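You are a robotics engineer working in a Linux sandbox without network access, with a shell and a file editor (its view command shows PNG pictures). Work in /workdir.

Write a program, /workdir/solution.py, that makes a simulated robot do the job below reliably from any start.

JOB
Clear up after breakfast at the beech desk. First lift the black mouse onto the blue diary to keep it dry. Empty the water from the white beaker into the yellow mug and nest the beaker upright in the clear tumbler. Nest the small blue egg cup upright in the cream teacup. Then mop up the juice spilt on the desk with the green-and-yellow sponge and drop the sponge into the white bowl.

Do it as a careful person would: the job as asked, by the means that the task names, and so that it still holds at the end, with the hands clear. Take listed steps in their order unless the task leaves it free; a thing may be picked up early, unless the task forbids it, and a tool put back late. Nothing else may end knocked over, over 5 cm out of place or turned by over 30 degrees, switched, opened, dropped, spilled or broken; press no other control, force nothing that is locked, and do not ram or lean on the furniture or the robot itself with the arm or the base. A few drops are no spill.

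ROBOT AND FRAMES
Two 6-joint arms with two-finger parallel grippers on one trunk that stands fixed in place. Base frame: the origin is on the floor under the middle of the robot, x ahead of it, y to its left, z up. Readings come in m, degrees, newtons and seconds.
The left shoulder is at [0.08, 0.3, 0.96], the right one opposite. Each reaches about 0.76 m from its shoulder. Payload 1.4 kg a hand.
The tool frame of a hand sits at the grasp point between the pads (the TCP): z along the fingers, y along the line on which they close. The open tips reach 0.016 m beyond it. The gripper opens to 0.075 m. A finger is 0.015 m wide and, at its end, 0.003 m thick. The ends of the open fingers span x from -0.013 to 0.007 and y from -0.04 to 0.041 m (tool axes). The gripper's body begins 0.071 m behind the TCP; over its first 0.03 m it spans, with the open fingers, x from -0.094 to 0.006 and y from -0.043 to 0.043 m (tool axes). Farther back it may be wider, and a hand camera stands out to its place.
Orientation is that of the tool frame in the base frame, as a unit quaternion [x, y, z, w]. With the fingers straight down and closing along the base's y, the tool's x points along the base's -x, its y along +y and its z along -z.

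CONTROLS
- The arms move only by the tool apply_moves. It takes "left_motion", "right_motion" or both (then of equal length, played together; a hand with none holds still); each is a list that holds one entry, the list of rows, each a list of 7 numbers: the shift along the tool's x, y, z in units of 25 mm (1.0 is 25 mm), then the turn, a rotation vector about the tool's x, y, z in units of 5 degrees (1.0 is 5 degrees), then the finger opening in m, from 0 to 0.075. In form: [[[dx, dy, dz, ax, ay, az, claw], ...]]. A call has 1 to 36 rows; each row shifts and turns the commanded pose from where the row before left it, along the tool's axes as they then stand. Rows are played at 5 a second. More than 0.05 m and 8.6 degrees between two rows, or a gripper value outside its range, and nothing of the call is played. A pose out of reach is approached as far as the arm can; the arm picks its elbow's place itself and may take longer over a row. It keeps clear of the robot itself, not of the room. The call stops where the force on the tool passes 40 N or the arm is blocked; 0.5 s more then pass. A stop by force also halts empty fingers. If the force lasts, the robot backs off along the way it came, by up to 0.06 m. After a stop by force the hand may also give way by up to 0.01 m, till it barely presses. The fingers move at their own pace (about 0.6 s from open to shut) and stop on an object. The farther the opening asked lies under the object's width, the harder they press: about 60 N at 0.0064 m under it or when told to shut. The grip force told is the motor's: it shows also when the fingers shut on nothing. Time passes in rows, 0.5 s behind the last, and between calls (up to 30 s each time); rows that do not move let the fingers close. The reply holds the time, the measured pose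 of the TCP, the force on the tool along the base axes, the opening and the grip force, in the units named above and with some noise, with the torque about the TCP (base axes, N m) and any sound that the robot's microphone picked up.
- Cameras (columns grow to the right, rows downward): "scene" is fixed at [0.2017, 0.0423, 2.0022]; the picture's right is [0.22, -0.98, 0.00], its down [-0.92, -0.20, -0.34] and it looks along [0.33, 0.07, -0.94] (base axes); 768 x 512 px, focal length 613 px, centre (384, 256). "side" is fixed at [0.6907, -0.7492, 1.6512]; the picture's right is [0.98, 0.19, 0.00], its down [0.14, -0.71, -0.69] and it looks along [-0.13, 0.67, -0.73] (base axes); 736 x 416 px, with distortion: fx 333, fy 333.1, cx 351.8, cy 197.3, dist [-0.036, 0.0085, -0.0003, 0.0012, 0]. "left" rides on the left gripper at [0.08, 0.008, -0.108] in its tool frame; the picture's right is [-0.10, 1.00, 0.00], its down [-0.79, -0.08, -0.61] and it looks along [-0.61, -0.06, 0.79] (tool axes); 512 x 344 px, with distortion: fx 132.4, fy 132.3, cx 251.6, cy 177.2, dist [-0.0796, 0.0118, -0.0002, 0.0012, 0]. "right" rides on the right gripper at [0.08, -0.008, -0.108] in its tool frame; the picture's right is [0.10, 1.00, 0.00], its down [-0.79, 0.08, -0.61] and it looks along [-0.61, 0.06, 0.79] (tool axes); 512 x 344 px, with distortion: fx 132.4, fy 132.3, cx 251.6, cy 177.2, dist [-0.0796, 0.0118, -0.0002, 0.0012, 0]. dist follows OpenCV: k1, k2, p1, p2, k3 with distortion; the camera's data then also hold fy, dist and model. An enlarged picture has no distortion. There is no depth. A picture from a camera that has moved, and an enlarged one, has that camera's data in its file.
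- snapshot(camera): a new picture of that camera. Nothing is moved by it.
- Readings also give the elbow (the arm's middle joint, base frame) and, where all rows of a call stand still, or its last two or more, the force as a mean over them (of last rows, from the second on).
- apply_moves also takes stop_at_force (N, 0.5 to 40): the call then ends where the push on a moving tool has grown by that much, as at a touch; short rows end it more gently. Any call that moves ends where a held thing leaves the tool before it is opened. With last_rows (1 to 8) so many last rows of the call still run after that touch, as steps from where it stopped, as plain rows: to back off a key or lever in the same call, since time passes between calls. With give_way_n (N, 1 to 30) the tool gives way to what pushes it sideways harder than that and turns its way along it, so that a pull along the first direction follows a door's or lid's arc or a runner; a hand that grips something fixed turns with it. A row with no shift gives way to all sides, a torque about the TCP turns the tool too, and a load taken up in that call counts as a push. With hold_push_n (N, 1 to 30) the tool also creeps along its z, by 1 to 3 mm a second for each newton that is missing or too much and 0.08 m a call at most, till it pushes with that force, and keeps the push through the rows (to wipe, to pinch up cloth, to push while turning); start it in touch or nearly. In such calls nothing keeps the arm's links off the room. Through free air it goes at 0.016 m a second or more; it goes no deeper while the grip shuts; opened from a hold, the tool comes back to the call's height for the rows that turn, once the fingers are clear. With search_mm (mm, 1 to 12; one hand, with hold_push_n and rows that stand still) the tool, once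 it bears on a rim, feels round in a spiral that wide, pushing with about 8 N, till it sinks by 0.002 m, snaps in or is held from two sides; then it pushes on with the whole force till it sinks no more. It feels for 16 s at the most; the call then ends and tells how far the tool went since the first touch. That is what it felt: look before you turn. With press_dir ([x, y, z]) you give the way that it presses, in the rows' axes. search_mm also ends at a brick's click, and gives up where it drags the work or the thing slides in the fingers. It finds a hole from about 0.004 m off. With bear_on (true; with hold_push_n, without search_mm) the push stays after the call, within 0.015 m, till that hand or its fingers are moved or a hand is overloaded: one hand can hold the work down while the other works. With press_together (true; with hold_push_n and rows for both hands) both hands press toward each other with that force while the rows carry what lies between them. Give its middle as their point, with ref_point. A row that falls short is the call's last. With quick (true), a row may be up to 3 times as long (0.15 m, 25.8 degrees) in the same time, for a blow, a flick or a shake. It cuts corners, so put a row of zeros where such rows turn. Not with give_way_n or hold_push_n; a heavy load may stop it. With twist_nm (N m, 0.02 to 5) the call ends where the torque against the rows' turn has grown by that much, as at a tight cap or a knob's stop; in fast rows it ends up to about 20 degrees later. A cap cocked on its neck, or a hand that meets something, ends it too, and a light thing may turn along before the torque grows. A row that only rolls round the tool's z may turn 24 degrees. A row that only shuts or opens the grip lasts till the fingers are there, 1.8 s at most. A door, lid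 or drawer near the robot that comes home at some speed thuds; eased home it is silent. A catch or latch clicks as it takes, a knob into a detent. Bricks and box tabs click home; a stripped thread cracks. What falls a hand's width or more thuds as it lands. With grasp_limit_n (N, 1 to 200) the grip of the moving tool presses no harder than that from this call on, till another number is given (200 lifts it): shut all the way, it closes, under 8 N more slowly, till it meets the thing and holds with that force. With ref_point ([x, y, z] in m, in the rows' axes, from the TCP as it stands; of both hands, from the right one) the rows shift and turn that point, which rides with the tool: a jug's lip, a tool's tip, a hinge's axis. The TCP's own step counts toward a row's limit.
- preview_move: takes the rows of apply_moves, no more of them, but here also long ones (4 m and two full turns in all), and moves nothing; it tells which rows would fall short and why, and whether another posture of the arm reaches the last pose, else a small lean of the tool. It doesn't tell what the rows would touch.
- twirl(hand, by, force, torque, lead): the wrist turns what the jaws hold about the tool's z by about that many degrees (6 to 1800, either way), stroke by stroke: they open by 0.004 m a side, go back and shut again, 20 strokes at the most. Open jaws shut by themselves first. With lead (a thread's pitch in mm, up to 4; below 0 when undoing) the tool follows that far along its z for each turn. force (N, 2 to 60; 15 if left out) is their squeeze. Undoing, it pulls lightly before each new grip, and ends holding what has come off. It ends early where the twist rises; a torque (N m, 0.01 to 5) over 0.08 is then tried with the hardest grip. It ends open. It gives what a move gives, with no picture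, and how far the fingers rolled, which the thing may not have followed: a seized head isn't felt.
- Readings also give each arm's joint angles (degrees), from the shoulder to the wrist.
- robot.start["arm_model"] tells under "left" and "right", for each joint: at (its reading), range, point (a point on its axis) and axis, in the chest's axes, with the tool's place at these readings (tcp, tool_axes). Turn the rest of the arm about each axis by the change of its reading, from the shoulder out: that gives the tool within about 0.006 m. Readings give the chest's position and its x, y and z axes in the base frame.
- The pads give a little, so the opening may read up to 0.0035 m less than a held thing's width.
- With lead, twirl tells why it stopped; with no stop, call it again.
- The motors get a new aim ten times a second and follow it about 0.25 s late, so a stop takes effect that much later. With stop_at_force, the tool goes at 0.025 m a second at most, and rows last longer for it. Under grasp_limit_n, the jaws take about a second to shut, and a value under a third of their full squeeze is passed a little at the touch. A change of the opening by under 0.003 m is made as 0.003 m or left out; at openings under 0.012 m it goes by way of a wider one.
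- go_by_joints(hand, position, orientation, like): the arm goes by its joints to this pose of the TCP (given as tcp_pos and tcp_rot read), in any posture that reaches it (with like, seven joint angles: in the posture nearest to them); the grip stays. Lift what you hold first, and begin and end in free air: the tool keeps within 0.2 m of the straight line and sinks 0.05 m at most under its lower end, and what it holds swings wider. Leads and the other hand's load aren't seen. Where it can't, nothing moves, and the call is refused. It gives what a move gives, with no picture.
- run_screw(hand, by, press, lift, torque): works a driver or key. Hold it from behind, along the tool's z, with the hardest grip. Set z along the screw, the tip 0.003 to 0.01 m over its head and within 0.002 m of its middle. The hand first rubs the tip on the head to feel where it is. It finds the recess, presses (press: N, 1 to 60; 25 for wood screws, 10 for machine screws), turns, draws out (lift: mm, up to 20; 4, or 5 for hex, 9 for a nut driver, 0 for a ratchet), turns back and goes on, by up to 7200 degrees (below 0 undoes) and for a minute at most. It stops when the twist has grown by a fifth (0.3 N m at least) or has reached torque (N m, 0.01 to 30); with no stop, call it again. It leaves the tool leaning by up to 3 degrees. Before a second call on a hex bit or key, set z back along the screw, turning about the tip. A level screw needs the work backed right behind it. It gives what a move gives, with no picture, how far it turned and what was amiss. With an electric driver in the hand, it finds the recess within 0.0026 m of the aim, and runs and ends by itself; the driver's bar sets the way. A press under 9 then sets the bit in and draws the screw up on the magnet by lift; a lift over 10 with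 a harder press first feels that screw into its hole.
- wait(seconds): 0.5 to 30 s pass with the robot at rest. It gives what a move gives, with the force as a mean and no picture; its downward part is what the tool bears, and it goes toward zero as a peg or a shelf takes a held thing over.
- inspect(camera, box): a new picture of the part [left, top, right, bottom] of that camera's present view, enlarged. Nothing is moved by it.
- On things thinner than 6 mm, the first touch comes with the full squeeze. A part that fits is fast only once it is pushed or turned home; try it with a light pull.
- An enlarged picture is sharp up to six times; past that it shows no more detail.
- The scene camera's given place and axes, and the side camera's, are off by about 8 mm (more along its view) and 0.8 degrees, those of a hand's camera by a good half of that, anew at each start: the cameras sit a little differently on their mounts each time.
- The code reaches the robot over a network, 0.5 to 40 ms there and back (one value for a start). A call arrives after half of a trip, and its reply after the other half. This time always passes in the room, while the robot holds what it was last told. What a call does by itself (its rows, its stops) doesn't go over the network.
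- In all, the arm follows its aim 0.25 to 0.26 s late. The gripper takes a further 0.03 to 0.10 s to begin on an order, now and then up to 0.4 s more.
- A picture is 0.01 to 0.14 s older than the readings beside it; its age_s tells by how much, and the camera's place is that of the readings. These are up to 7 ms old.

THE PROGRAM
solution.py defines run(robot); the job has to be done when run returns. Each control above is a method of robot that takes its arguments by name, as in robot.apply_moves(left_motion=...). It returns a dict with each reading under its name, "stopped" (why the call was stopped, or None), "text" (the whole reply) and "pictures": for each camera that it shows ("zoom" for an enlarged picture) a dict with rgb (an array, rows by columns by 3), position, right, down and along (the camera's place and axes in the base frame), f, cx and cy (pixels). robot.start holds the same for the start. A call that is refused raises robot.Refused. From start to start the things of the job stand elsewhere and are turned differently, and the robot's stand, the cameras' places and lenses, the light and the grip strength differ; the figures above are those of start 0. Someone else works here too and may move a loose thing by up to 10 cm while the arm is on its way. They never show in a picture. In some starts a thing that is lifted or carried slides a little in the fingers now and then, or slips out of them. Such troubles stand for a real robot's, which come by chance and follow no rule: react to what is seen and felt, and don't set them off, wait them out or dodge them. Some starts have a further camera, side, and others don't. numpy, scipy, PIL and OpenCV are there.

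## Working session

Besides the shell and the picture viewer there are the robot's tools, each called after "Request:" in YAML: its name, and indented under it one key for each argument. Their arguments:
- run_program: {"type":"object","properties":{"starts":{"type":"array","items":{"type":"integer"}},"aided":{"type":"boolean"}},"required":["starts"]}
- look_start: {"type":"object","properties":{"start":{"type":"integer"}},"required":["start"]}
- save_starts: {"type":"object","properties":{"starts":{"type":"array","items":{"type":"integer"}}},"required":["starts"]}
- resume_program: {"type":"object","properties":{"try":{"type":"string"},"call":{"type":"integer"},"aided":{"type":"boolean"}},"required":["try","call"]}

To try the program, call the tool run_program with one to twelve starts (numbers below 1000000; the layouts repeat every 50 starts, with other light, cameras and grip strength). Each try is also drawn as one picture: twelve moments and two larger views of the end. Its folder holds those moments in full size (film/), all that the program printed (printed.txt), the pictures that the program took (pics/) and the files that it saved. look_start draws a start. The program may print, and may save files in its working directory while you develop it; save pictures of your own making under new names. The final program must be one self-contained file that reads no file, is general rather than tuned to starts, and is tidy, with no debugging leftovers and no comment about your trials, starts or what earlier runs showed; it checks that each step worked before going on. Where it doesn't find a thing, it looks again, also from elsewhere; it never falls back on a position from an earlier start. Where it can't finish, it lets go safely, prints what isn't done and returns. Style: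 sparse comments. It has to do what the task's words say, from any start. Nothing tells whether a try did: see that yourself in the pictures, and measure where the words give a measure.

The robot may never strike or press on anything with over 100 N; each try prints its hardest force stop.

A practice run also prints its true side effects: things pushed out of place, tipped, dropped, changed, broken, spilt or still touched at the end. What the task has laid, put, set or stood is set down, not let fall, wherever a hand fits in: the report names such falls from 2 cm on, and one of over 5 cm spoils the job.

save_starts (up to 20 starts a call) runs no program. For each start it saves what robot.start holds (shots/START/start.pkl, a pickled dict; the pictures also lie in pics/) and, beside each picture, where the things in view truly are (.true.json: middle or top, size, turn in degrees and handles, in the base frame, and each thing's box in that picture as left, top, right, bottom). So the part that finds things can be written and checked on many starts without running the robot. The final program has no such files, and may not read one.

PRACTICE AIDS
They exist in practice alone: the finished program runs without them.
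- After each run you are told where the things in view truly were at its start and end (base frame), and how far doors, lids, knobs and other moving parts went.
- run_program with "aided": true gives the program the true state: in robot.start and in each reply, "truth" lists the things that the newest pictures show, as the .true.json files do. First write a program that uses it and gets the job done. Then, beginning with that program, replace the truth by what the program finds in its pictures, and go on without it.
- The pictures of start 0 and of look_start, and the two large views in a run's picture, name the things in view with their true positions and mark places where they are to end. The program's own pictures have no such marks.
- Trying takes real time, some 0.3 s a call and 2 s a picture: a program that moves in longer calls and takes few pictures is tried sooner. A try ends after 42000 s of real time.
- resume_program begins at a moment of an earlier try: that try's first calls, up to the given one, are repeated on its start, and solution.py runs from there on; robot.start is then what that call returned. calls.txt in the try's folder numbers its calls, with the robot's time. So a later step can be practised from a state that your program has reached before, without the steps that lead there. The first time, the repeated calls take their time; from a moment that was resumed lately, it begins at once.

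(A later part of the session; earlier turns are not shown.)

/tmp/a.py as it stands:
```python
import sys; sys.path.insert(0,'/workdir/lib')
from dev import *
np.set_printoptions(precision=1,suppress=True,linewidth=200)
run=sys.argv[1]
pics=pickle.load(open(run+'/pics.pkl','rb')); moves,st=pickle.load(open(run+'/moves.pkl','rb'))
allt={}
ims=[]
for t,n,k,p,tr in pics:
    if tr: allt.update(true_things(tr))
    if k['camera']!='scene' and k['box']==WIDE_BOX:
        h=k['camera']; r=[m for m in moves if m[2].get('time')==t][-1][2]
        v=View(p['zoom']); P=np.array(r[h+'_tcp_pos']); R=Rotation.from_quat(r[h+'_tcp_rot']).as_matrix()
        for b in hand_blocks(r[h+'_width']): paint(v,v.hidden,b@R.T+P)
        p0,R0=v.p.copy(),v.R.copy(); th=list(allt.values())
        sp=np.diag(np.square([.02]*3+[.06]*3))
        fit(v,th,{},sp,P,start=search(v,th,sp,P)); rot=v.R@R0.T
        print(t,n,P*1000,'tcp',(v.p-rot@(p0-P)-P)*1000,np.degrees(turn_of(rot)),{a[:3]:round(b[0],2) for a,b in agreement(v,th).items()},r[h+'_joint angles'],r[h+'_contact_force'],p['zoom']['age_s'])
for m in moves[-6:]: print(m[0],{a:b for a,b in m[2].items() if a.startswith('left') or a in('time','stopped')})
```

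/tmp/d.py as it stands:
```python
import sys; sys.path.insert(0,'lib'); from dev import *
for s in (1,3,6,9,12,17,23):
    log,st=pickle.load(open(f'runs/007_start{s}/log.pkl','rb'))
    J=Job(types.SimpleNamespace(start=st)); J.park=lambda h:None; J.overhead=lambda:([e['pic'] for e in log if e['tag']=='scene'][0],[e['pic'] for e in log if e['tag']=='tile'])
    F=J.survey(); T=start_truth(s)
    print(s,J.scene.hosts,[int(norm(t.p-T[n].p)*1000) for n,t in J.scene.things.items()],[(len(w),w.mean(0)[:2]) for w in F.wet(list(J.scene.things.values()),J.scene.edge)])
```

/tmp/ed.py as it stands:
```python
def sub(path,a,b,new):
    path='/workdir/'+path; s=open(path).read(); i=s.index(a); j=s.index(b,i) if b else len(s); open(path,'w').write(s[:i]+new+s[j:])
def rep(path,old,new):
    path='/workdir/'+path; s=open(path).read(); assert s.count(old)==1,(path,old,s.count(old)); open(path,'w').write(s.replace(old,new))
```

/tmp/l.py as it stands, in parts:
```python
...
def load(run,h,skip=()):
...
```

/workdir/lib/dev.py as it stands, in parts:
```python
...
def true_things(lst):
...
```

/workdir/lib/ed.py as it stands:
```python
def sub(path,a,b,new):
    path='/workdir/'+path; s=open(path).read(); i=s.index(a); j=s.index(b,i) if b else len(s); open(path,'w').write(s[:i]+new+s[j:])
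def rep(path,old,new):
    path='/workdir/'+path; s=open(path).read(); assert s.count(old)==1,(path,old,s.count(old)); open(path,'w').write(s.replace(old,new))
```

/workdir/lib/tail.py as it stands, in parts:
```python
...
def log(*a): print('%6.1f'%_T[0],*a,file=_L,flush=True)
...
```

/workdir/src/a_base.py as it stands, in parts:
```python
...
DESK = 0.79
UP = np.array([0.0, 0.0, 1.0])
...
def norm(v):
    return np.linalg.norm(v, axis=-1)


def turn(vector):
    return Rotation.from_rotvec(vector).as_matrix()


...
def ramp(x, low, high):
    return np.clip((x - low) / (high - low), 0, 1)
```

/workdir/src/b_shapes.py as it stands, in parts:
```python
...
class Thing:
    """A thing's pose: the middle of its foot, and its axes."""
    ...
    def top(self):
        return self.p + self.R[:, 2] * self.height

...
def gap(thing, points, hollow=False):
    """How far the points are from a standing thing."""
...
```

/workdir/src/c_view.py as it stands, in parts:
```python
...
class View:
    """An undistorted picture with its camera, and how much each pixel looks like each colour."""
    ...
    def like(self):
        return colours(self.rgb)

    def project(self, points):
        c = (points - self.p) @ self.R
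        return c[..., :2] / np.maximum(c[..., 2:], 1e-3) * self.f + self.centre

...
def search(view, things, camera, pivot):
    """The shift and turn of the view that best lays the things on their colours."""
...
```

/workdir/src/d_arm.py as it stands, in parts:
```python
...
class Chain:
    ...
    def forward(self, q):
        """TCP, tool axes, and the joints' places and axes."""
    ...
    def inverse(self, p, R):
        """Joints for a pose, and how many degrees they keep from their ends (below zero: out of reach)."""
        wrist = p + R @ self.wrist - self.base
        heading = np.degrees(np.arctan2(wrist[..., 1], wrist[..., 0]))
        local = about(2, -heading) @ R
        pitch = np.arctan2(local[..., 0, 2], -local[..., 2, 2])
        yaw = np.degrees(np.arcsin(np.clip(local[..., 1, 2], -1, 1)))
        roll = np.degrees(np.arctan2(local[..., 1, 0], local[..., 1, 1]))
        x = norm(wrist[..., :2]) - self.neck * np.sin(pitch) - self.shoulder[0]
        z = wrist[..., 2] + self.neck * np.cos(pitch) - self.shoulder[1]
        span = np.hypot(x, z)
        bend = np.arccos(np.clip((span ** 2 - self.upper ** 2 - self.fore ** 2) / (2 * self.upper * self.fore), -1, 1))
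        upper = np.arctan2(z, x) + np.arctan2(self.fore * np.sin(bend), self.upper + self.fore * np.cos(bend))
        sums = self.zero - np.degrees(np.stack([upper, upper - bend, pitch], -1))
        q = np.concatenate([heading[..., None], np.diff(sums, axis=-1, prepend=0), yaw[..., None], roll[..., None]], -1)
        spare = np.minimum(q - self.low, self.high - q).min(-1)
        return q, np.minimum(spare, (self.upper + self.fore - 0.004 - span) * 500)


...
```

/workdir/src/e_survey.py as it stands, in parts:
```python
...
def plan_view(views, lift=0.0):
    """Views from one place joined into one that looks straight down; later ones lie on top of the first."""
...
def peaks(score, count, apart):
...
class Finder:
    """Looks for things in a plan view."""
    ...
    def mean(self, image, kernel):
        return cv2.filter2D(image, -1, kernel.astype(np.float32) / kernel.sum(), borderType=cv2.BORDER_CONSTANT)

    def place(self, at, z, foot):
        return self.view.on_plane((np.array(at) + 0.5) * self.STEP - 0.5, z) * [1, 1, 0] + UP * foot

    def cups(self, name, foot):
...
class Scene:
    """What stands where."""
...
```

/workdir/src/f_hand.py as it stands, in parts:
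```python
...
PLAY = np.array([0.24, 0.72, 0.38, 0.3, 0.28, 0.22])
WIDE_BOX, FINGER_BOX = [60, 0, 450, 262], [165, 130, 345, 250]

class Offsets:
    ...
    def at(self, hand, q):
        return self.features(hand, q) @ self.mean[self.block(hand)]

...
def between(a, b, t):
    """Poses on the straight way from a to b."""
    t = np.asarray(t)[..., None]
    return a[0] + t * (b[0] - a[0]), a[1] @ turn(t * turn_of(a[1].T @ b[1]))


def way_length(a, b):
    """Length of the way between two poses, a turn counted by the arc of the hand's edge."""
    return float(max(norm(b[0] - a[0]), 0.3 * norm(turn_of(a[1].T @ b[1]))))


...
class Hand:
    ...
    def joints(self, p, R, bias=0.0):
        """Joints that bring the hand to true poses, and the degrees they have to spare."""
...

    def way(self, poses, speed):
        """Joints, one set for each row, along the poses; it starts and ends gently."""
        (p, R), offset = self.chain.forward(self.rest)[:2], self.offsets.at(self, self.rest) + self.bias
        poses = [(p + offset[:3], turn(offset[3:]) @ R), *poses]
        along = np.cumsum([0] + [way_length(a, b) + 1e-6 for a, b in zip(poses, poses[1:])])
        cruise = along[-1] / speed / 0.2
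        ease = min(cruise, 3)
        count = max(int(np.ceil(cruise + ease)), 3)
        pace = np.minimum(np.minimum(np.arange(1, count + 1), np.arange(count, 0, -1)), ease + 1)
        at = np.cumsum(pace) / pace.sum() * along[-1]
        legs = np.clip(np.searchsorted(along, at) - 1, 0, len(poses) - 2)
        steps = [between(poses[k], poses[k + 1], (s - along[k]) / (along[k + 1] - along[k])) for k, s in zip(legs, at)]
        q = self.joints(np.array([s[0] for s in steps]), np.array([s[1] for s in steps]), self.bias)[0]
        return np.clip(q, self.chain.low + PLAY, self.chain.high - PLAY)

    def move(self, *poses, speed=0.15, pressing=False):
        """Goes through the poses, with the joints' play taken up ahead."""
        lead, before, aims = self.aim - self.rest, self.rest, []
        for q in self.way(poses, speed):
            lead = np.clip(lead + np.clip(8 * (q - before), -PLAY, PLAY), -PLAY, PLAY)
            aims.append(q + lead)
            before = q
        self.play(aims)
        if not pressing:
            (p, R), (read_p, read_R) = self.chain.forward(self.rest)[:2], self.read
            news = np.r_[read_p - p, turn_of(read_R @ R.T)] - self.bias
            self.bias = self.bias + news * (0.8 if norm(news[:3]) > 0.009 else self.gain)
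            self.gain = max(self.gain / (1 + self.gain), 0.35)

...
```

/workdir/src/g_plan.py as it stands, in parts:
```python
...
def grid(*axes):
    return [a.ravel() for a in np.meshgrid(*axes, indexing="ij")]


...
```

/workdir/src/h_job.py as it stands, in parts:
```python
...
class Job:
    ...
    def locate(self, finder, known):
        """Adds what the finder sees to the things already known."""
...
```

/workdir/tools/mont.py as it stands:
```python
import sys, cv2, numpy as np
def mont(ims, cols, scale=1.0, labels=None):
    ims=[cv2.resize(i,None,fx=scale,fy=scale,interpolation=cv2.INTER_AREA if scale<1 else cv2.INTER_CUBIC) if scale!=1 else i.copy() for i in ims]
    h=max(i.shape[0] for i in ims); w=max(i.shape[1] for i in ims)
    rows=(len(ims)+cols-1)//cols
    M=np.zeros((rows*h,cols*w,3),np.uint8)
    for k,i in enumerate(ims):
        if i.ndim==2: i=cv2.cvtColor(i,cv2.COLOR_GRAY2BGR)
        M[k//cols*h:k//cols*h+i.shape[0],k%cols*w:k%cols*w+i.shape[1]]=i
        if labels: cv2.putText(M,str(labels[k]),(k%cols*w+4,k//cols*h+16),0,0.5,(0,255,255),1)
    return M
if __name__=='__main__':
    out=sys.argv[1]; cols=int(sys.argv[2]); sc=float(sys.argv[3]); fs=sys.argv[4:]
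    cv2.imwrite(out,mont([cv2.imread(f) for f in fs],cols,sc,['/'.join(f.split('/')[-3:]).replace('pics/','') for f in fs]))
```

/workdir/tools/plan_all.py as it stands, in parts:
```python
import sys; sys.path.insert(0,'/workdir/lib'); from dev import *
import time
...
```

```bash
cd /workdir; export OMP_NUM_THREADS=1; sed -i '$d' /tmp/a.py; sed -i "s/{a\[:3\]:round(b\[0\],2) for a,b in agreement(v,th).items()}/'%.2f'%np.mean([b[0] for b in agreement(v,th).values()]+[0.8])/; s/r\[h+'_joint angles'\],/np.array(r[h+'_joint angles'])[[1,3,4]],/; s/,p\['zoom'\]\['age_s'\]//" /tmp/a.py; python3 /tmp/a.py runs/013_start12 > /tmp/o1 & python3 /tmp/a.py runs/013_start5 > /tmp/o2; wait; cat /tmp/o1; echo; cat /tmp/o2; grep -c Trouble runs/013*/log.txt; grep aim runs/013_start12/log.txt | head -9
```

```text
11.6 2 [529.7 241.  998.7] tcp [ -3.7   2.3 -11.3] [ 0.7  2.9 -0.3] 0.63 [28.  67.6 55. ] [-4.9, 0.9, -3.8]
13.2 3 [598.5 230.1 961.4] tcp [  0.5   1.  -14.3] [ 1.3  4.  -0.3] 0.75 [32.9 73.7 31.5] [-3.5, 1.3, -1.0]
15.4 4 [639.6 230.8 963.1] tcp [ -1.9   0.1 -14.2] [ 0.6  3.1 -0.8] 0.85 [43.6 55.9 37.9] [-10.0, 1.0, -2.6]
17.4 5 [639.7 230.9 963.3] tcp [ -0.1  -2.9 -14.3] [ 1.9  3.7 -0.4] 0.85 [43.6 55.9 37.9] [-7.0, 0.5, -2.7]
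18.9 6 [665.  231.2 962.7] tcp [ -4.2   2.6 -16.3] [-0.6  2.8 -0.8] 0.83 [53.6 38.2 45.8] [-13.0, 1.6, -3.1]
20.9 7 [665.1 231.3 963.1] tcp [ -4.    2.7 -16. ] [-0.6  2.8 -0.8] 0.84 [53.5 38.2 45.8] [-8.4, 1.3, -2.0]
22.3 8 [682.2 231.5 968.3] tcp [-25.2   3.5 -51.4] [ 0.6  7.6 -0.6] 0.83 [63.7 18.1 54.2] [-5.8, -0.1, -0.6]
24.3 9 [669.  233.1 935.6] tcp [-13.2  -1.3 -18.8] [ 1.7  3.6 -0.5] 0.86 [63.8 22.9 55. ] [-36.9, 4.3, -11.0]
26.4 10 [594.3 230.1 953.9] tcp [30.9 -2.4 45.6] [-0.2 -5.3 -0.1] 0.86 [33.5 73.7 32.7] [12.2, -0.5, 0.9]
28.6 11 [601.  420.4 970. ] tcp [ -2.8  -7.9 -15. ] [ 0.1  2.1 -0.8] 0.83 [34.1 70.8 31.5] [-5.0, -2.5, -2.3]
30.5 12 [639.8 421.6 965.3] tcp [ -0.4  -3.4 -14.4] [-0.5  3.6 -0.4] 0.90 [46.8 50.  40.8] [-9.9, -1.7, -3.4]
32.5 13 [639.9 421.1 965.8] tcp [ -0.4  -3.2 -14.6] [-0.5  3.7 -0.4] 0.89 [46.8 49.9 40.9] [-8.1, -1.8, -2.3]
34.0 14 [666.  421.3 970.8] tcp [-17.5  -7.9 -44.2] [-0.7  6.3 -0.5] 0.86 [58.5 27.4 50.8] [-12.5, -2.0, -2.6]
36.1 15 [663.6 420.7 964.6] tcp [ -5.1  -3.7 -17.7] [-0.7  4.1 -0.3] 0.91 [59.  27.4 51.5] [-9.8, -1.2, -3.0]
37.4 16 [667.7 418.9 952.5] tcp [ -8.3  -4.7 -18.8] [-0.6  4.  -0.4] 0.90 [61.6 24.7 52.2] [4.0, 1.9, 2.0]
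39.4 17 [667.6 418.8 952.1] tcp [ -8.2  -4.7 -18.7] [-0.6  4.  -0.4] 0.91 [61.6 24.8 52.2] [3.0, 1.2, 1.6]
41.4 18 [598.9 422.1 960. ] tcp [24.1  0.6 27.6] [ 0.7 -1.8 -0.5] 0.91 [36.3 68.2 34.7] [8.3, 1.4, 2.9]
48.1 19 [ 525.8 -220.1 1005. ] tcp [  1.9  -2.6 -16.2] [-2.7  3.5  1.5] 0.89 [26.8 68.1 54.5] [8.6, 1.2, 3.7]
49.8 20 [ 592.9 -227.4  961.3] tcp [  5.8   1.5 -17.4] [-3.   4.4  1.5] 0.82 [30.9 77.2 29.3] [-1.6, 0.3, 0.6]
52.0 21 [ 633.2 -227.2  962. ] tcp [  5.3   2.3 -17.7] [-3.1  4.4  1.4] 0.79 [41.2 60.5 35.4] [-8.9, -1.0, -3.4]
54.0 22 [ 634.  -226.9  961.7] tcp [  5.1   2.3 -18.2] [-3.1  4.4  1.4] 0.78 [41.5 60.  35.6] [-7.1, -0.6, -1.0]
55.5 23 [ 657.9 -227.4  963.9] tcp [  6.   10.2 -16.1] [-6.9  5.2  2. ] 0.74 [49.1 46.4 41.3] [-11.0, 0.0, -2.8]
57.5 24 [ 658.2 -227.5  963.6] tcp [  5.   10.7 -15.9] [-7.1  4.7  2.3] 0.76 [49.3 46.2 41.4] [-8.4, -1.6, -2.7]
58.9 25 [ 676.7 -227.1  969.8] tcp [-11.7   1.6 -49.6] [-4.1  8.   1. ] 0.84 [57.9 29.1 48.9] [-14.7, -1.7, -4.2]
60.9 26 [ 675.8 -227.2  961.9] tcp [ -3.4   7.6 -20.7] [-5.4  3.7  4.4] 0.72 [58.9 28.4 49.7] [-9.0, -1.0, -2.6]
63.1 27 [ 595.5 -226.5  965.9] tcp [28.4  2.9 26.3] [-2.2 -2.7  1.1] 0.82 [30.8 76.8 29. ] [7.1, 0.0, 1.6]

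11.6 2 [528.9 241.3 999.7] tcp [-7.3 -1.7  0.3] [-1.2 -0.9 -0. ] 0.85 [27.8 67.4 55.3] [-2.0, 0.8, -2.4]
13.5 3 [609.3 210.4 949.5] tcp [-6.8 -0.3  1.3] [-1.2 -0.8 -0.6] 0.94 [40.  63.2 38.4] [-9.0, 2.1, -2.2]
15.7 4 [651.2 210.5 949.9] tcp [-3.2 -5.3 -1.3] [-0.4 -0.2  0.1] 0.92 [54.7 37.3 49.4] [-9.7, 2.0, -2.8]
17.7 5 [651.3 210.6 950. ] tcp [-3.1 -5.3 -1.2] [-0.4 -0.2  0.1] 0.92 [54.7 37.3 49.4] [-8.3, 2.1, -2.0]
19.4 6 [667.6 212.6 947.3] tcp [-2.2 -4.8 -0.3] [-0.5 -0.1  0.1] 0.93 [64.8 18.6 57.2] [-3.7, 0.4, -0.3]
21.5 7 [667.7 212.7 947.4] tcp [-2.2 -4.9 -0.5] [-0.5 -0.1  0.1] 0.92 [64.8 18.6 57.2] [-4.0, 0.2, -0.6]
23.2 8 [670.2 214.  937.4] tcp [-1.7 -5.2 -1.2] [-0.2 -0.1  0.1] 0.91 [66.9 16.4 57.7] [1.9, -0.3, 0.9]
25.3 9 [670.1 214.2 937.2] tcp [-1.7 -5.1 -1.1] [-0.3 -0.1  0.1] 0.90 [66.9 16.4 57.7] [0.4, -0.9, -0.8]
27.0 10 [610.7 210.8 950.2] tcp [-6.6 -0.1  0.3] [-1.3 -0.8 -0.5] 0.90 [40.3 62.6 38.7] [8.3, -0.6, 2.0]
29.2 11 [609.3 396.7 952.7] tcp [-6.3 -2.9  1.6] [-1.3 -0.9 -0.4] 0.87 [39.2 64.2 37.3] [-8.2, -2.0, -2.1]
31.3 12 [650.3 397.7 951.9] tcp [-8.4  0.   0.9] [-1.1 -1.7 -0.4] 0.92 [54.7 36.7 49.8] [-15.8, -3.2, -3.7]
33.3 13 [650.5 397.6 952.3] tcp [-7.3  0.2  0.8] [-1.2 -1.4 -0.4] 0.90 [54.8 36.5 49.9] [-8.2, -2.4, -2.4]
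35.1 14 [664.2 395.5 943.8] tcp [-7.3  0.7  0.5] [-1.3 -1.5 -0.5] 0.91 [62.4 24.  54.7] [-0.3, 1.3, 0.9]
37.1 15 [664.2 395.4 943.8] tcp [-7.1  0.8  0.5] [-1.4 -1.4 -0.5] 0.90 [62.4 24.  54.7] [-0.7, 0.5, 0.2]
39.0 16 [666.8 393.2 940.4] tcp [-7.5  0.7  0.8] [-1.3 -1.6 -0.5] 0.91 [63.3 23.  54.7] [-3.6, 0.1, -0.7]
41.1 17 [667.  393.2 937.4] tcp [-7.4  0.6  0.2] [-1.2 -1.6 -0.4] 0.92 [63.1 24.1 53.9] [1.7, 1.4, 0.7]
42.8 18 [608.9 398.4 946.9] tcp [-6.3 -3.4  0.3] [-0.9 -0.7 -0.4] 0.88 [40.5 62.8 38.7] [1.9, -0.7, 0.9]
49.5 19 [ 542.7 -242.7  999.8] tcp [ 7.4 -1.1 -2. ] [-0.6 -0.3  2.3] 0.91 [30.9 62.9 56.2] [0.3, -0.9, -1.5]
51.2 20 [ 611.4 -243.7  950. ] tcp [ 6.7 -2.9 -0.5] [-0.8 -0.2  2.4] 0.90 [38.1 66.8 35.6] [-1.4, -0.8, 1.8]
53.3 21 [ 651.  -244.3  947.4] tcp [ 5.9  0.1 -0.7] [-0.9 -0.7  2.4] 0.91 [51.  44.8 44.8] [-8.4, -0.2, -2.4]
55.3 22 [ 651.1 -244.4  947.5] tcp [ 6.1  0.2 -0.7] [-1.  -0.6  2.4] 0.91 [51.  44.8 44.8] [-7.8, -0.6, -2.1]
57.1 23 [ 672.6 -244.7  947.7] tcp [ 6.9 -0.2 -0.3] [-0.8 -1.2  2.2] 0.95 [65.2 17.7 57.4] [-3.4, 0.5, 0.2]
59.1 24 [ 672.7 -244.8  947.8] tcp [ 6.9 -0.2 -0.4] [-0.8 -1.2  2.2] 0.94 [65.2 17.7 57.4] [-3.4, 0.3, 1.1]
60.7 25 [ 673.5 -246.3  925.6] tcp [ 6.4  0.  -1.2] [-0.9 -0.9  2.3] 0.93 [66.4 19.9 55.8] [2.1, 0.2, 0.0]
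62.7 26 [ 673.6 -246.4  925.8] tcp [ 6.7 -0.2 -1.6] [-0.8 -0.9  2.3] 0.93 [66.3 19.9 55.8] [1.6, -0.1, -0.6]
64.6 27 [ 613.9 -244.3  958.5] tcp [ 5.6 -1.4 -2. ] [-1.3 -0.8  1.9] 0.92 [38.2 64.9 36.9] [9.0, 0.8, 2.7]
runs/013_start12/log.txt:0
runs/013_start5/log.txt:0
  13.2 near 3 [598.5 230.1 961.4] [ 8.4 32.9  0.  73.7 31.5 95.   6.2] aim [33.5 74.2 30.8] [-3.5  1.3 -1. ]
  15.4 arrive 4 [639.6 230.8 963.1] [ 7.7 43.6  0.  55.9 37.9 94.7  5.9] aim [44.4 55.4 38.3] [-10.    1.   -2.6]
  17.4 wait 5 [639.7 230.9 963.3] [ 7.7 43.6  0.  55.9 37.9 94.7  5.9] aim [44.4 55.4 38.3] [-7.   0.5 -2.7]
  18.9 arrive 6 [665.  231.2 962.7] [ 7.3 53.6  0.  38.2 45.8 94.5  5.6] aim [54.  38.2 45.9] [-13.    1.6  -3.1]
  20.9 wait 7 [665.1 231.3 963.1] [ 7.3 53.5  0.  38.2 45.8 94.5  5.6] aim [54.  38.2 45.9] [-8.4  1.3 -2. ]
  22.3 arrive 8 [682.2 231.5 968.3] [ 7.  63.7  0.  18.1 54.2 94.2  5.5] aim [66.9 13.4 57.6] [-5.8 -0.1 -0.6]
  24.3 wait 9 [669.  233.1 935.6] [ 7.  63.8  0.  22.9 55.  94.2  5.5] aim [66.9 13.4 57.6] [-36.9   4.3 -11. ]
  26.4 back 10 [594.3 230.1 953.9] [ 8.5 33.5  0.  73.7 32.7 94.9  6.6] aim [32.1 74.4 31. ] [12.2 -0.5  0.9]
  28.6 near 11 [601.  420.4 970. ] [-14.8  34.1   0.   70.8  31.5  79.6 -10.7] aim [36.3 68.9 33.8] [-5.  -2.5 -2.3]
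```

```bash
cd /workdir; export OMP_NUM_THREADS=1; cat > tools/after.py <<'E'
"crop of the last overhead tiles around mug/tumbler/puddle: python3 tools/after.py runs..."
import sys,re; sys.path.insert(0,'/workdir/lib')
from dev import *
ims=[]
for run in sys.argv[1:]:
    pics=pickle.load(open(run+'/pics.pkl','rb'))
    k=max(i for i,p in enumerate(pics) if 'scene' in p[3])
    views=[View(pics[k][3]['scene'])]+[View(p[3]['zoom']) for p in pics[k+1:] if p[2]['camera']=='scene']
    v=plan_view(views); L=[l for l in open(run+'/log.txt') if ' survey' in l][-1]
    m=np.array(re.search(r'mug\((-?\d+),(-?\d+)',L).groups()+(790,),float)/1000
    u=int(v.project(m)[0]); im=np.clip(v.raw*1.35,0,255).astype(np.uint8)[150:470,max(u-400,0):max(u-400,0)+560,::-1].copy()
    cv2.putText(im,run[5:],(3,15),0,0.5,(0,255,255)); ims.append(cv2.resize(im,None,fx=1.25,fy=1.25,interpolation=cv2.INTER_CUBIC))
ims+=[ims[0]*0]*(len(ims)%2)
cv2.imwrite('view/a.png',np.vstack([np.hstack(ims[i:i+2]) for i in range(0,len(ims),2)]))
E
python3 tools/after.py runs/011_start{3,9,12,5}; for s in 3 9 5; do sed -n '/== pour/,/== put/p' runs/011_start$s/log.txt | cut -c1-190; done
```

```text
  63.6 == pour right 
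  67.3   move r 2 [525.4 -11.5 990. ] [20.1 65.5  0.6] err [-1.4  3.  -0.6] 0.7 F [ 3.8  4.8 -1.4]
  67.3 look017 r d[0.2 1.6 1.5] r[-0.8  0.5  0.3] f[-0.4 -1. ] held[-0.8  0.4 84.2][ 0.  -0.1 -0. ] w63.2 bea:0.97/65 mug:1.00/59 spo:0.59/30 bow:0.95/44
  69.6   move r 1 [525.  -12.  914.2] [20.1 65.4  0.7] err [-2.4  0.9  0.1] 0.5 F [0.  0.6 0.7]
  69.6 look018 r d[ 0.  -1.5  0.7] r[ 0.9 -0.2 -0.1] f[-1.5  0.9] held[-0.8  0.3 84.4][-0.   0.1  0.1] w63.2 bea:0.98/65 mug:1.00/54 tea:0.51/23 spo:0.64/27 bow:0.63/46
  70.8   move r 1 [523.5 -11.1 914.4] [20.1 65.5  0.5] err [-1.7 -1.3 -0.2] 0.3 F [-4.8 -4.1 -1.4]
  70.8 look019 r d[ 0.8 -0.3 -0.7] r[-0.7 -0.6 -0.1] f[0.8 1.2] held[-0.8  0.3 84.4][-0.   0.1  0.1] w63.2 bea:1.00/65 mug:0.98/52 tea:0.72/24 spo:0.64/27 bow:0.72/46
  73.1   move r 1 [539.3 -22.6 938.1] [19.2 58.  13.4] err [0.2 0.3 1.4] 0.5 F [-2.2  0.6 -1.1]
  73.1 look020 r d[-0.6  1.3  1.3] r[-0.3  0.7  0.1] f[-0.1 -1.5] held[-0.7  0.2 84.1][-0.   0.3  0. ] w63.2 bea:0.98/65 mug:0.97/61 tea:0.69/20 spo:0.63/29 bow:0.83/47
  80.8   move r 6 [582.6 -60.4 944. ] [-66.2 -54.5  56.2] err [ 6.3  4.  13. ] 2.7 F [-6.4  0.   0.4]
  82.8 look021 r d[ 0.1 -0.7  0.5] r[ 0.3 -0.6  0. ] held[-0.8 -1.  84.4][-0.1 -0.1  0.3] w62.7 bea:0.95/65 mug:1.00/20 bow:0.95/20
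  86.8   move r 7 [524.6 -12.6 914.4] [20.1 65.9  0.1] err [-2.7 -0.1  1.9] 0.8 F [ 0.2 -1.4  2. ]
  86.8 == put right tumbler
  85.7 == pour left 
  91.3   move l 2 [ 438.2 -103.  1030. ] [-20.   65.3   0.2] err [ 0.2 -1.9  1.8] 0.9 F [ 3.6 -4.9  0. ]
  91.3 look021 l d[-0.1  1.  -3.3] r[ 0.5 -0.4 -0.5] f[1.1 0.5] held[-1.3  0.1 82.7][ 0.1  0.1 -0.2] w62.0 bea:0.98/66 mug:1.00/28 tea:0.56/28 egg:0.94/32 mou:0.72/26 dia:0.87/37 tum:0.86/28
  94.0   move l 1 [ 466.4 -132.1  912.7] [-20.1  65.3   0.4] err [-1.1  1.4 -0.8] 1.0 F [-4.5  4.4 -0.6]
  94.0 look022 l d[-1.2  0.2 -1.2] r[-0.2 -0.1 -0.5] f[-0.2  0.1] held[-1.5 -0.1 82.6][ 0.   0.4 -0.1] w62.0 bea:0.98/65 mug:0.88/46 egg:0.81/28 mou:0.94/17 dia:0.89/39
  95.4   move l 1 [ 465.8 -132.2  912.6] [-20.1  65.7   0.5] err [-0.5 -1.   2.8] 0.4 F [-2.5  2.7 -2.2]
  95.4 look023 l d[ 1.4  1.2 -0.5] r[-0.1 -0.2  0.2] f[-0.7 -0.5] held[-1.7 -0.  82.8][ 0.   0.3 -0.1] w62.0 bea:0.95/65 mug:0.92/53 egg:0.80/31 mou:0.94/18 dia:0.59/36
  97.5   move l 1 [ 479.7 -120.2  936.6] [-19.3  58.4 -12.3] err [ 0.3  1.5 -0.7] 0.8 F [ 0.7 -1.3 -4.3]
  97.5 look024 l d[-1.7 -1.3  1. ] r[ 0.2  0.2 -0.1] f[1.1 1.6] held[-2.   0.1 82.9][ 0.   0.2 -0.1] w62.0 bea:0.98/65 mug:0.98/50 egg:0.97/34 mou:0.91/24 dia:0.81/37
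 105.2   move l 6 [523.6 -82.3 944.8] [ 64.5 -52.8 -56.8] err [ 5.3 -4.1 13.5] 2.6 F [-2.1  0.7  1.6]
 107.2 look025 l d[ 2.7 -1.1 -0.6] r[-0.1  0.2  1. ] held[-2.4  0.3 83.2][-0.   0.1  0. ] w61.6 bea:0.96/67 mug:0.97/31 dia:0.98/18
 111.2   move l 7 [ 465.5 -130.5  913.2] [-20.1  66.3   0.7] err [-1.7  0.2  1.1] 0.3 F [-0.3  1.4  2.2]
 111.2 == put left tumbler
  63.1 == pour left 
  68.9   move l 2 [450.5 -11.3 990. ] [ 0.  55.5 -0.1] err [2.2 0.9 2.9] 1.3 F [-2.9  5.3 -2.8]
  68.9 look017 l d[ 1.8  0.  -1.8] r[ 0.1  0.  -0.9] f[-0.5  0.3] held[ 0.4 -0.2 81.9][-0.   0.2  0. ] w62.9 bea:0.96/60 mug:0.99/43 egg:0.98/62 tea:0.81/26 mou:0.62/24 spo:0.82/50 dia:0.73/
  71.2   move l 1 [481.  -35.8 911.9] [ 0.  55.7 -0.1] err [0.2 2.9 1.3] 0.6 F [-6.4 10.2 -1.9]
  71.2 look018 l d[-2.  -0.4 -2.5] r[-0.  -0.  -0.1] f[-1.1 -0. ] held[ 0.1 -0.  81.6][ 0.  -0.1 -0.1] w62.9 bea:0.99/60 mug:0.84/40 egg:0.97/67 tea:0.78/25 spo:0.60/36
  72.5   move l 1 [479.6 -35.7 911.6] [ 0.  55.6  0. ] err [0.5 0.9 0.6] 0.2 F [-4.7  3.9 -1.5]
  72.5 look019 l d[ 0.4 -0.6  0.8] r[-0.3 -0.2  0.1] f[-0.2 -0.4] held[ 0.1 -0.3 82.2][-0.1  0.1  0.1] w62.9 bea:0.97/61 mug:0.83/41 egg:0.96/69 tea:0.81/25 spo:0.62/36
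  74.7   move l 1 [491.8 -21.8 935.8] [  1.1  46.  -11.6] err [-0.5  0.2  1.2] 0.5 F [ 5.1 -5.1 -1.9]
  74.7 look020 l d[-0.4 -1.5  0. ] r[ 0.3 -0.1 -0.2] f[ 1.5 -0.5] held[-0.1 -0.5 82.4][ 0.   0.  -0.1] w62.9 bea:0.98/61 mug:1.00/40 egg:0.82/69 tea:0.87/22 mou:0.61/24 spo:0.22/34 dia:0.75/
  82.4   move l 6 [528.5  19.8 944.5] [ 68.2 -58.3 -47.4] err [ 5.4 -3.   9.1] 2.2 F [-1.2 -0.4  0.7]
  84.4 look021 l d[2.2 1.7 3. ] r[-0.1 -0.   0.3] held[-0.1  0.3 82.8][ 0.   0.1 -0.1] w62.3 bea:0.98/61 mug:0.98/21 egg:0.93/16
  88.5   move l 7 [480.8 -36.3 912.8] [ 0.  55.9  0. ] err [-1.3  0.2  1.8] 0.7 F [-1.8  3.1  1. ]
  88.5 == put left tumbler
```

View /workdir/view/a.png

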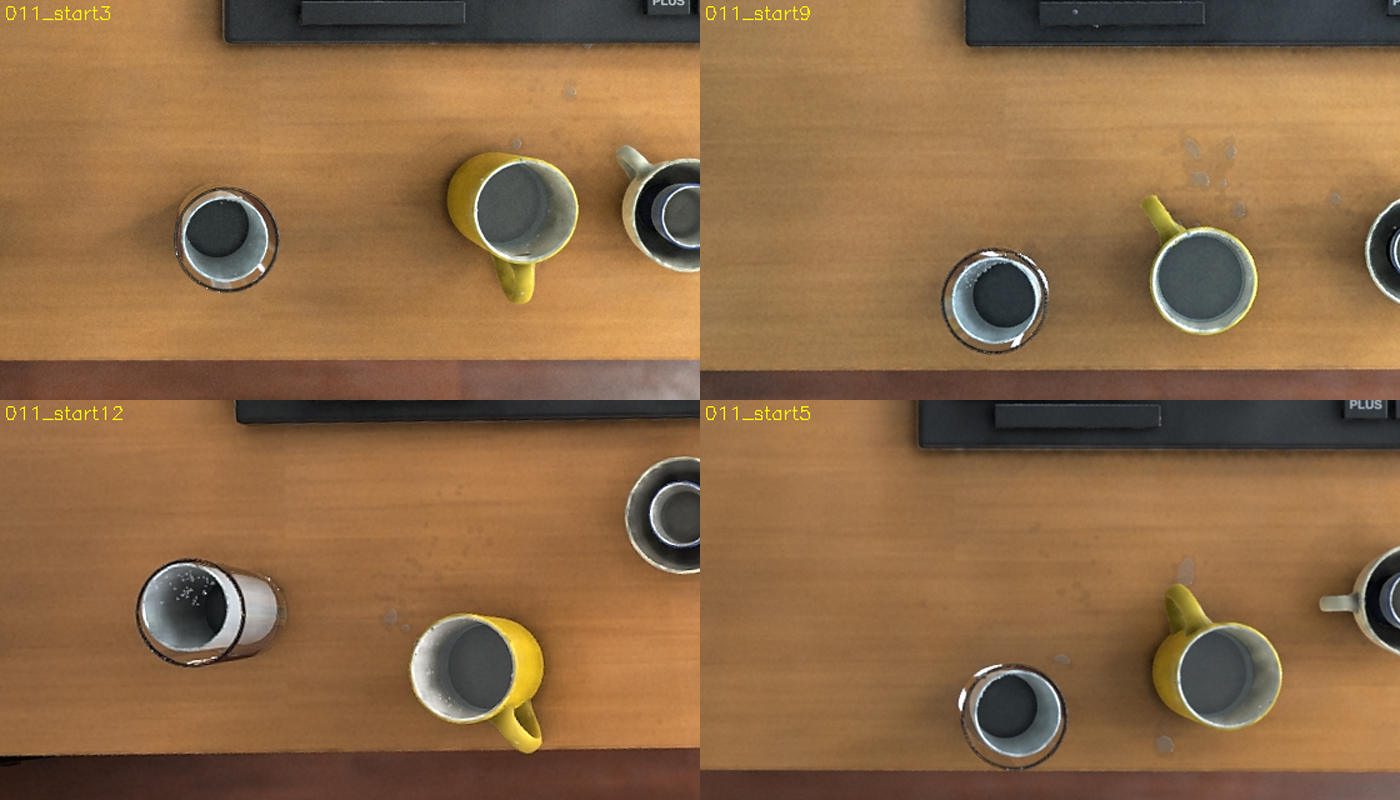

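```bash
cd /workdir; export OMP_NUM_THREADS=1
python3 - <<'E'
import sys; sys.path.insert(0,'/workdir/lib')
from ed import *
rep('src/d_arm.py','np.minimum(spare, (self.upper + self.fore - 0.004 - span) * 500)','np.minimum(spare, (self.upper + self.fore - 0.011 - span) * 215)')
sub('src/f_hand.py','    def way(self','    def move(self','''    def way(self, poses, speed):
        """Joints, one set for each row, along the poses. It starts and ends gently, and is slow near full stretch."""
        (p, R), offset = self.chain.forward(self.rest)[:2], self.offsets.at(self, self.rest) + self.bias
        poses = [(p + offset[:3], turn(offset[3:]) @ R), *poses]
        legs = [between(a, b, np.arange(1, 21) / 20) for a, b in zip(poses, poses[1:])]
        q = self.joints(*(np.concatenate(part) for part in zip(*legs)), self.bias)[0]
        q = np.r_[[self.rest], np.clip(q, self.chain.low + PLAY, self.chain.high - PLAY)]
        seconds = np.repeat([way_length(a, b) / 20 / speed for a, b in zip(poses, poses[1:])], 20)
        stretch = 1 / np.sin(np.radians(np.maximum(q[:, 2], 15) / 2))
        clock = np.r_[0, np.cumsum(np.maximum(seconds, np.abs(np.diff(stretch)) / STRETCH_RATE) + 1e-6)] / 0.2
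        ease = min(clock[-1], 3)
        count = max(int(np.ceil(clock[-1] + ease)), 3)
        pace = np.minimum(np.minimum(np.arange(1, count + 1), np.arange(count, 0, -1)), ease + 1)
        return np.stack([np.interp(np.cumsum(pace) / pace.sum() * clock[-1], clock, joint) for joint in q.T], 1)

''')
rep('src/f_hand.py','WIDE_BOX, FINGER_BOX =','STRETCH_RATE = 0.5\nWIDE_BOX, FINGER_BOX =')
E
cat tools/plan_all.py; time (seq 0 39 | xargs -P 2 -n 5 python3 tools/plan_all.py | sort -n | cut -c1-220)
```

```text
import sys; sys.path.insert(0,'/workdir/lib'); from dev import *
import time
for s in map(int,sys.argv[1:]):
    sc,L,Rr=fake(s); T=sc.things; line=''; t0=time.time()
    job=Job.__new__(Job); job.poured=False; job.hands=[L,Rr]
    for n,host in HOSTS.items():
        def desc(sc):
            c,g,nu,H=job.easiest(sc,n,job.effort); txt='%s %4.1f'%(H.name[0],c)
            if g and g[0] is not None: txt+=' p%2.0f'%hpb(g[1])[1]
            if nu: ps=nu[1]; txt+=' o%.0f p%.0f tw%3.0f d%2.0f'%(nu[0]*1000,hpb(ps[0][1])[1],wrap(hpb(ps[-1][1])[0]-hpb(ps[0][1])[0]),norm(ps[-1][0]-ps[0][0])*1000)
            return c,txt
        c,txt=desc(sc)
        if c>10 and n=='mouse': txt+=' [no egg: %s]'%desc(sc.without('egg cup'))[1]
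        if c>6.5 or 'tw' in txt: line+=' | %s %s'%(n[:3],txt)
        T[n]=T[n].moved(T[host].p+UP*FLOOR[host],T[host].R)
    if line: print(s,line,'%.0fs'%(time.time()-t0),flush=True)
0  | mou r  2.7 o30 p45 tw  0 d50 | spo l  4.5 o56 p55 tw 45 d68 4s
1  | mou r  8.7 o56 p45 tw 45 d 6 | spo l 12.8 o56 p55 tw 45 d66 6s
2  | mou r 17.1 o56 p55 tw-45 d22 [no egg: r  5.5 o56 p50 tw-45 d86] | spo l 15.0 o30 p60 tw-30 d79 6s
4  | bea l  7.3 p60 | spo l 10.5 o30 p55 tw  0 d76 6s
6  | bea r  7.9 p70 | spo l  3.4 o56 p50 tw 45 d68 3s
7  | spo l 11.0 o30 p55 tw 15 d71 4s
9  | mou r  3.9 o56 p35 tw-60 d20 4s
10  | mou r  6.7 o56 p50 tw 15 d37 | bea l 20.9 p70 | spo l  5.6 o30 p55 tw-15 d70 4s
11  | mou r  3.2 o56 p40 tw-45 d35 | spo l  1.1 o56 p40 tw-15 d37 6s
13  | spo l  1.4 o56 p35 tw-45 d20 3s
14  | mou r  1.5 o56 p40 tw-30 d38 | spo l  4.9 o56 p50 tw-45 d95 4s
15  | mou r  6.6 o30 p50 tw-15 d41 | bea l  8.1 p70 | spo l  2.6 o56 p50 tw-15 d76 3s
17  | bea l 11.7 p75 | spo l  6.0 o56 p55 tw-30 d51 3s
18  | mou r  6.9 p30 | spo l  5.3 o56 p45 tw 45 d76 3s
20  | spo l  1.6 o56 p35 tw-30 d51 4s
22  | mou r  4.8 o30 p45 tw 15 d 2 | bea l  8.1 p65 | spo l  6.8 p50 2s
23  | mou r 19.9 o56 p60 tw-60 d87 [no egg: r  5.2 o56 p55 tw-60 d85] | spo l 25.9 o56 p60 tw 45 d85 6s
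26  | mou r  4.6 o56 p40 tw 45 d35 | spo l  2.8 o56 p50 tw 45 d68 5s
28  | spo l  6.8 p50 2s
30  | mou r  1.6 o56 p40 tw 30 d18 | spo l  4.1 o56 p45 tw-30 d94 5s
31  | mou r  4.1 o30 p45 tw 15 d50 | bea l  9.5 p75 | spo l  2.3 o56 p50 tw-45 d38 3s
34  | spo l  6.7 p50 1s
35  | mou r  1.5 o56 p40 tw 45 d 6 3s
37  | mou r  3.2 o56 p45 tw 45 d36 | bea r 10.9 p75 | spo l  3.2 o56 p50 tw 30 d74 3s
39  | mou r  2.8 o56 p45 tw-45 d68 | bea r  9.0 p65 | spo l  4.7 o56 p55 tw-60 d67 4s
real	1m19.542s
user	2m32.956s
sys	0m2.024s
```

```bash
cd /workdir; export OMP_NUM_THREADS=1; cat > tools/surveys.py <<'E'
import sys; sys.path.insert(0,'/workdir/lib')
from dev import *
def surveys(run):
    "yields (number, views, truth) of each overhead survey of a run"
    pics=pickle.load(open(run+'/pics.pkl','rb'))
    for k,p in enumerate(pics):
        if 'scene' in p[3]:
            views=[View(p[3]['scene'])]
            for q in pics[k+1:]:
                if q[2]['camera']!='scene' or 'zoom' not in q[3] or q[1]!=p[1]: break
                views.append(View(q[3]['zoom']))
            yield p[1],views,true_things(p[4] or [])
E
cat > /tmp/c.py <<'E'
import sys; sys.path.insert(0,'/workdir/tools')
from surveys import *
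def raw(self,name,foot):
    cup = Thing(name, UP * foot); x, y = self.grid(cup.top[2], cup.radius + 0.02); r = np.hypot(x, y) + 1e-6
    ring = np.exp(-0.5 * ((r - cup.radius + 0.001) / 0.0015) ** 2); kernels = (y * y - x * x) / r ** 2, 2 * x * y / r ** 2
    score = sum(cv2.filter2D(e, -1, (ring * k / ring.sum()).astype(np.float32)) for e, k in zip(self.edges, kernels))
    score *= ramp(self.mean(self.like["white"], r < cup.radius - 0.003), 0.0, 0.4)
    blue=self.mean(self.like['blue'], r < cup.radius + 0.015)
    return [(v,self.place(at,cup.top[2],foot),blue[at[::-1]]) for v,at in peaks(score,14,12)]
def data(run):
    if '007' in run:
        log,st=pickle.load(open(run+'/log.pkl','rb')); yield 0,[View(e['pic']) for e in log if e['tag'] in('scene','tile')],{}
    else:
        S=list(surveys(run))
        for k in (0,1,-2,-1): yield S[k]
for run in sys.argv[1:]:
    for n,views,T in data(run):
        F=Finder(plan_view(views)); J=Job.__new__(Job); J.hands=[]; J.scene=Scene(); th=J.locate(F,{})
        R=raw(F,'egg cup',DESK+.004); tea=th['teacup']
        s='%s %2d %s'%(run[5:],n,'IN ' if 'egg cup' in J.scene.hosts else 'out' if 'egg cup' in th else '???')
        s+=' in tea:'+' '.join('%.2f/%.3f'%(v,b) for v,p,b in R if norm((p-tea.p)[:2])<.029)
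        s+=' free:'+' '.join('%.2f/%.3f'%(v,b) for v,p,b in [r for r in R if all(gap(o,r[1]+UP*.01)>.012 for m,o in th.items() if m!='egg cup')][:3])
        s+=' bea in tum:'+' '.join('%.2f'%v for v,t in F.cups('beaker',DESK+.012) if norm((t.p-th['tumbler'].p)[:2])<.021)
        print(s)
E
(python3 /tmp/c.py runs/011_start{3,9,12,5} > /tmp/o1 &  python3 /tmp/c.py runs/007_start{1,6,17,23} > /tmp/o2; wait); sleep 8; cat /tmp/o1 /tmp/o2
```

```text
011_start3  1 out in tea:0.62/0.000 free:0.85/0.049 0.49/0.110 0.48/0.000 bea in tum:
011_start3 12 out in tea:0.61/-0.000 free:0.85/0.044 0.50/0.104 0.48/0.000 bea in tum:
011_start3 48 IN  in tea:0.91/0.023 0.42/0.014 free:0.46/0.000 0.43/-0.000 0.43/-0.000 bea in tum:0.87
011_start3 52 IN  in tea:0.91/0.023 0.44/0.014 free:0.49/0.000 0.44/-0.000 0.44/-0.000 bea in tum:0.87
011_start9  1 out in tea:0.58/0.000 free:0.86/0.042 0.42/0.042 0.42/0.002 bea in tum:
011_start9  7 out in tea:0.60/-0.000 free:0.86/0.042 0.45/0.042 0.41/0.001 bea in tum:
011_start9 48 IN  in tea:0.93/0.053 free:0.42/0.001 0.41/0.000 0.41/0.001 bea in tum:0.84
011_start9 52 IN  in tea:0.93/0.052 free:0.41/0.002 0.41/0.001 0.41/0.000 bea in tum:0.84
011_start12  1 out in tea:0.59/0.000 0.56/0.000 free:0.86/0.000 0.47/0.000 0.38/-0.000 bea in tum:
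011_start12 15 ??? in tea:0.60/0.000 0.55/-0.000 free:0.86/0.000 0.47/-0.000 0.38/0.000 bea in tum:
011_start12 60 IN  in tea:0.89/0.017 free:0.46/0.000 0.38/0.000 0.37/0.000 bea in tum:0.87
011_start12 64 IN  in tea:0.89/0.017 free:0.47/-0.000 0.39/-0.000 0.36/0.000 bea in tum:0.87
011_start5  1 out in tea:0.61/-0.000 free:0.85/0.061 0.50/0.078 0.47/0.000 bea in tum:
011_start5 12 out in tea:0.60/-0.000 free:0.86/0.060 0.51/0.077 0.47/0.000 bea in tum:
011_start5 44 IN  in tea:0.91/0.025 0.47/0.012 free:0.47/0.000 0.46/0.000 0.45/0.000 bea in tum:0.90
011_start5 48 IN  in tea:0.92/0.024 0.48/0.012 free:0.47/-0.000 0.47/-0.000 0.45/0.000 bea in tum:0.90
007_start1  0 out in tea:0.73/0.000 free:0.87/0.054 0.56/0.068 0.46/0.000 bea in tum:
007_start6  0 out in tea:0.73/0.000 free:0.88/0.062 0.58/0.100 0.49/0.000 bea in tum:
007_start17  0 out in tea:0.72/0.000 free:0.87/0.060 0.48/0.060 0.44/0.000 bea in tum:
007_start23  0 out in tea:0.40/0.000 free:0.85/0.032 0.46/0.000 0.45/0.110 bea in tum:
```

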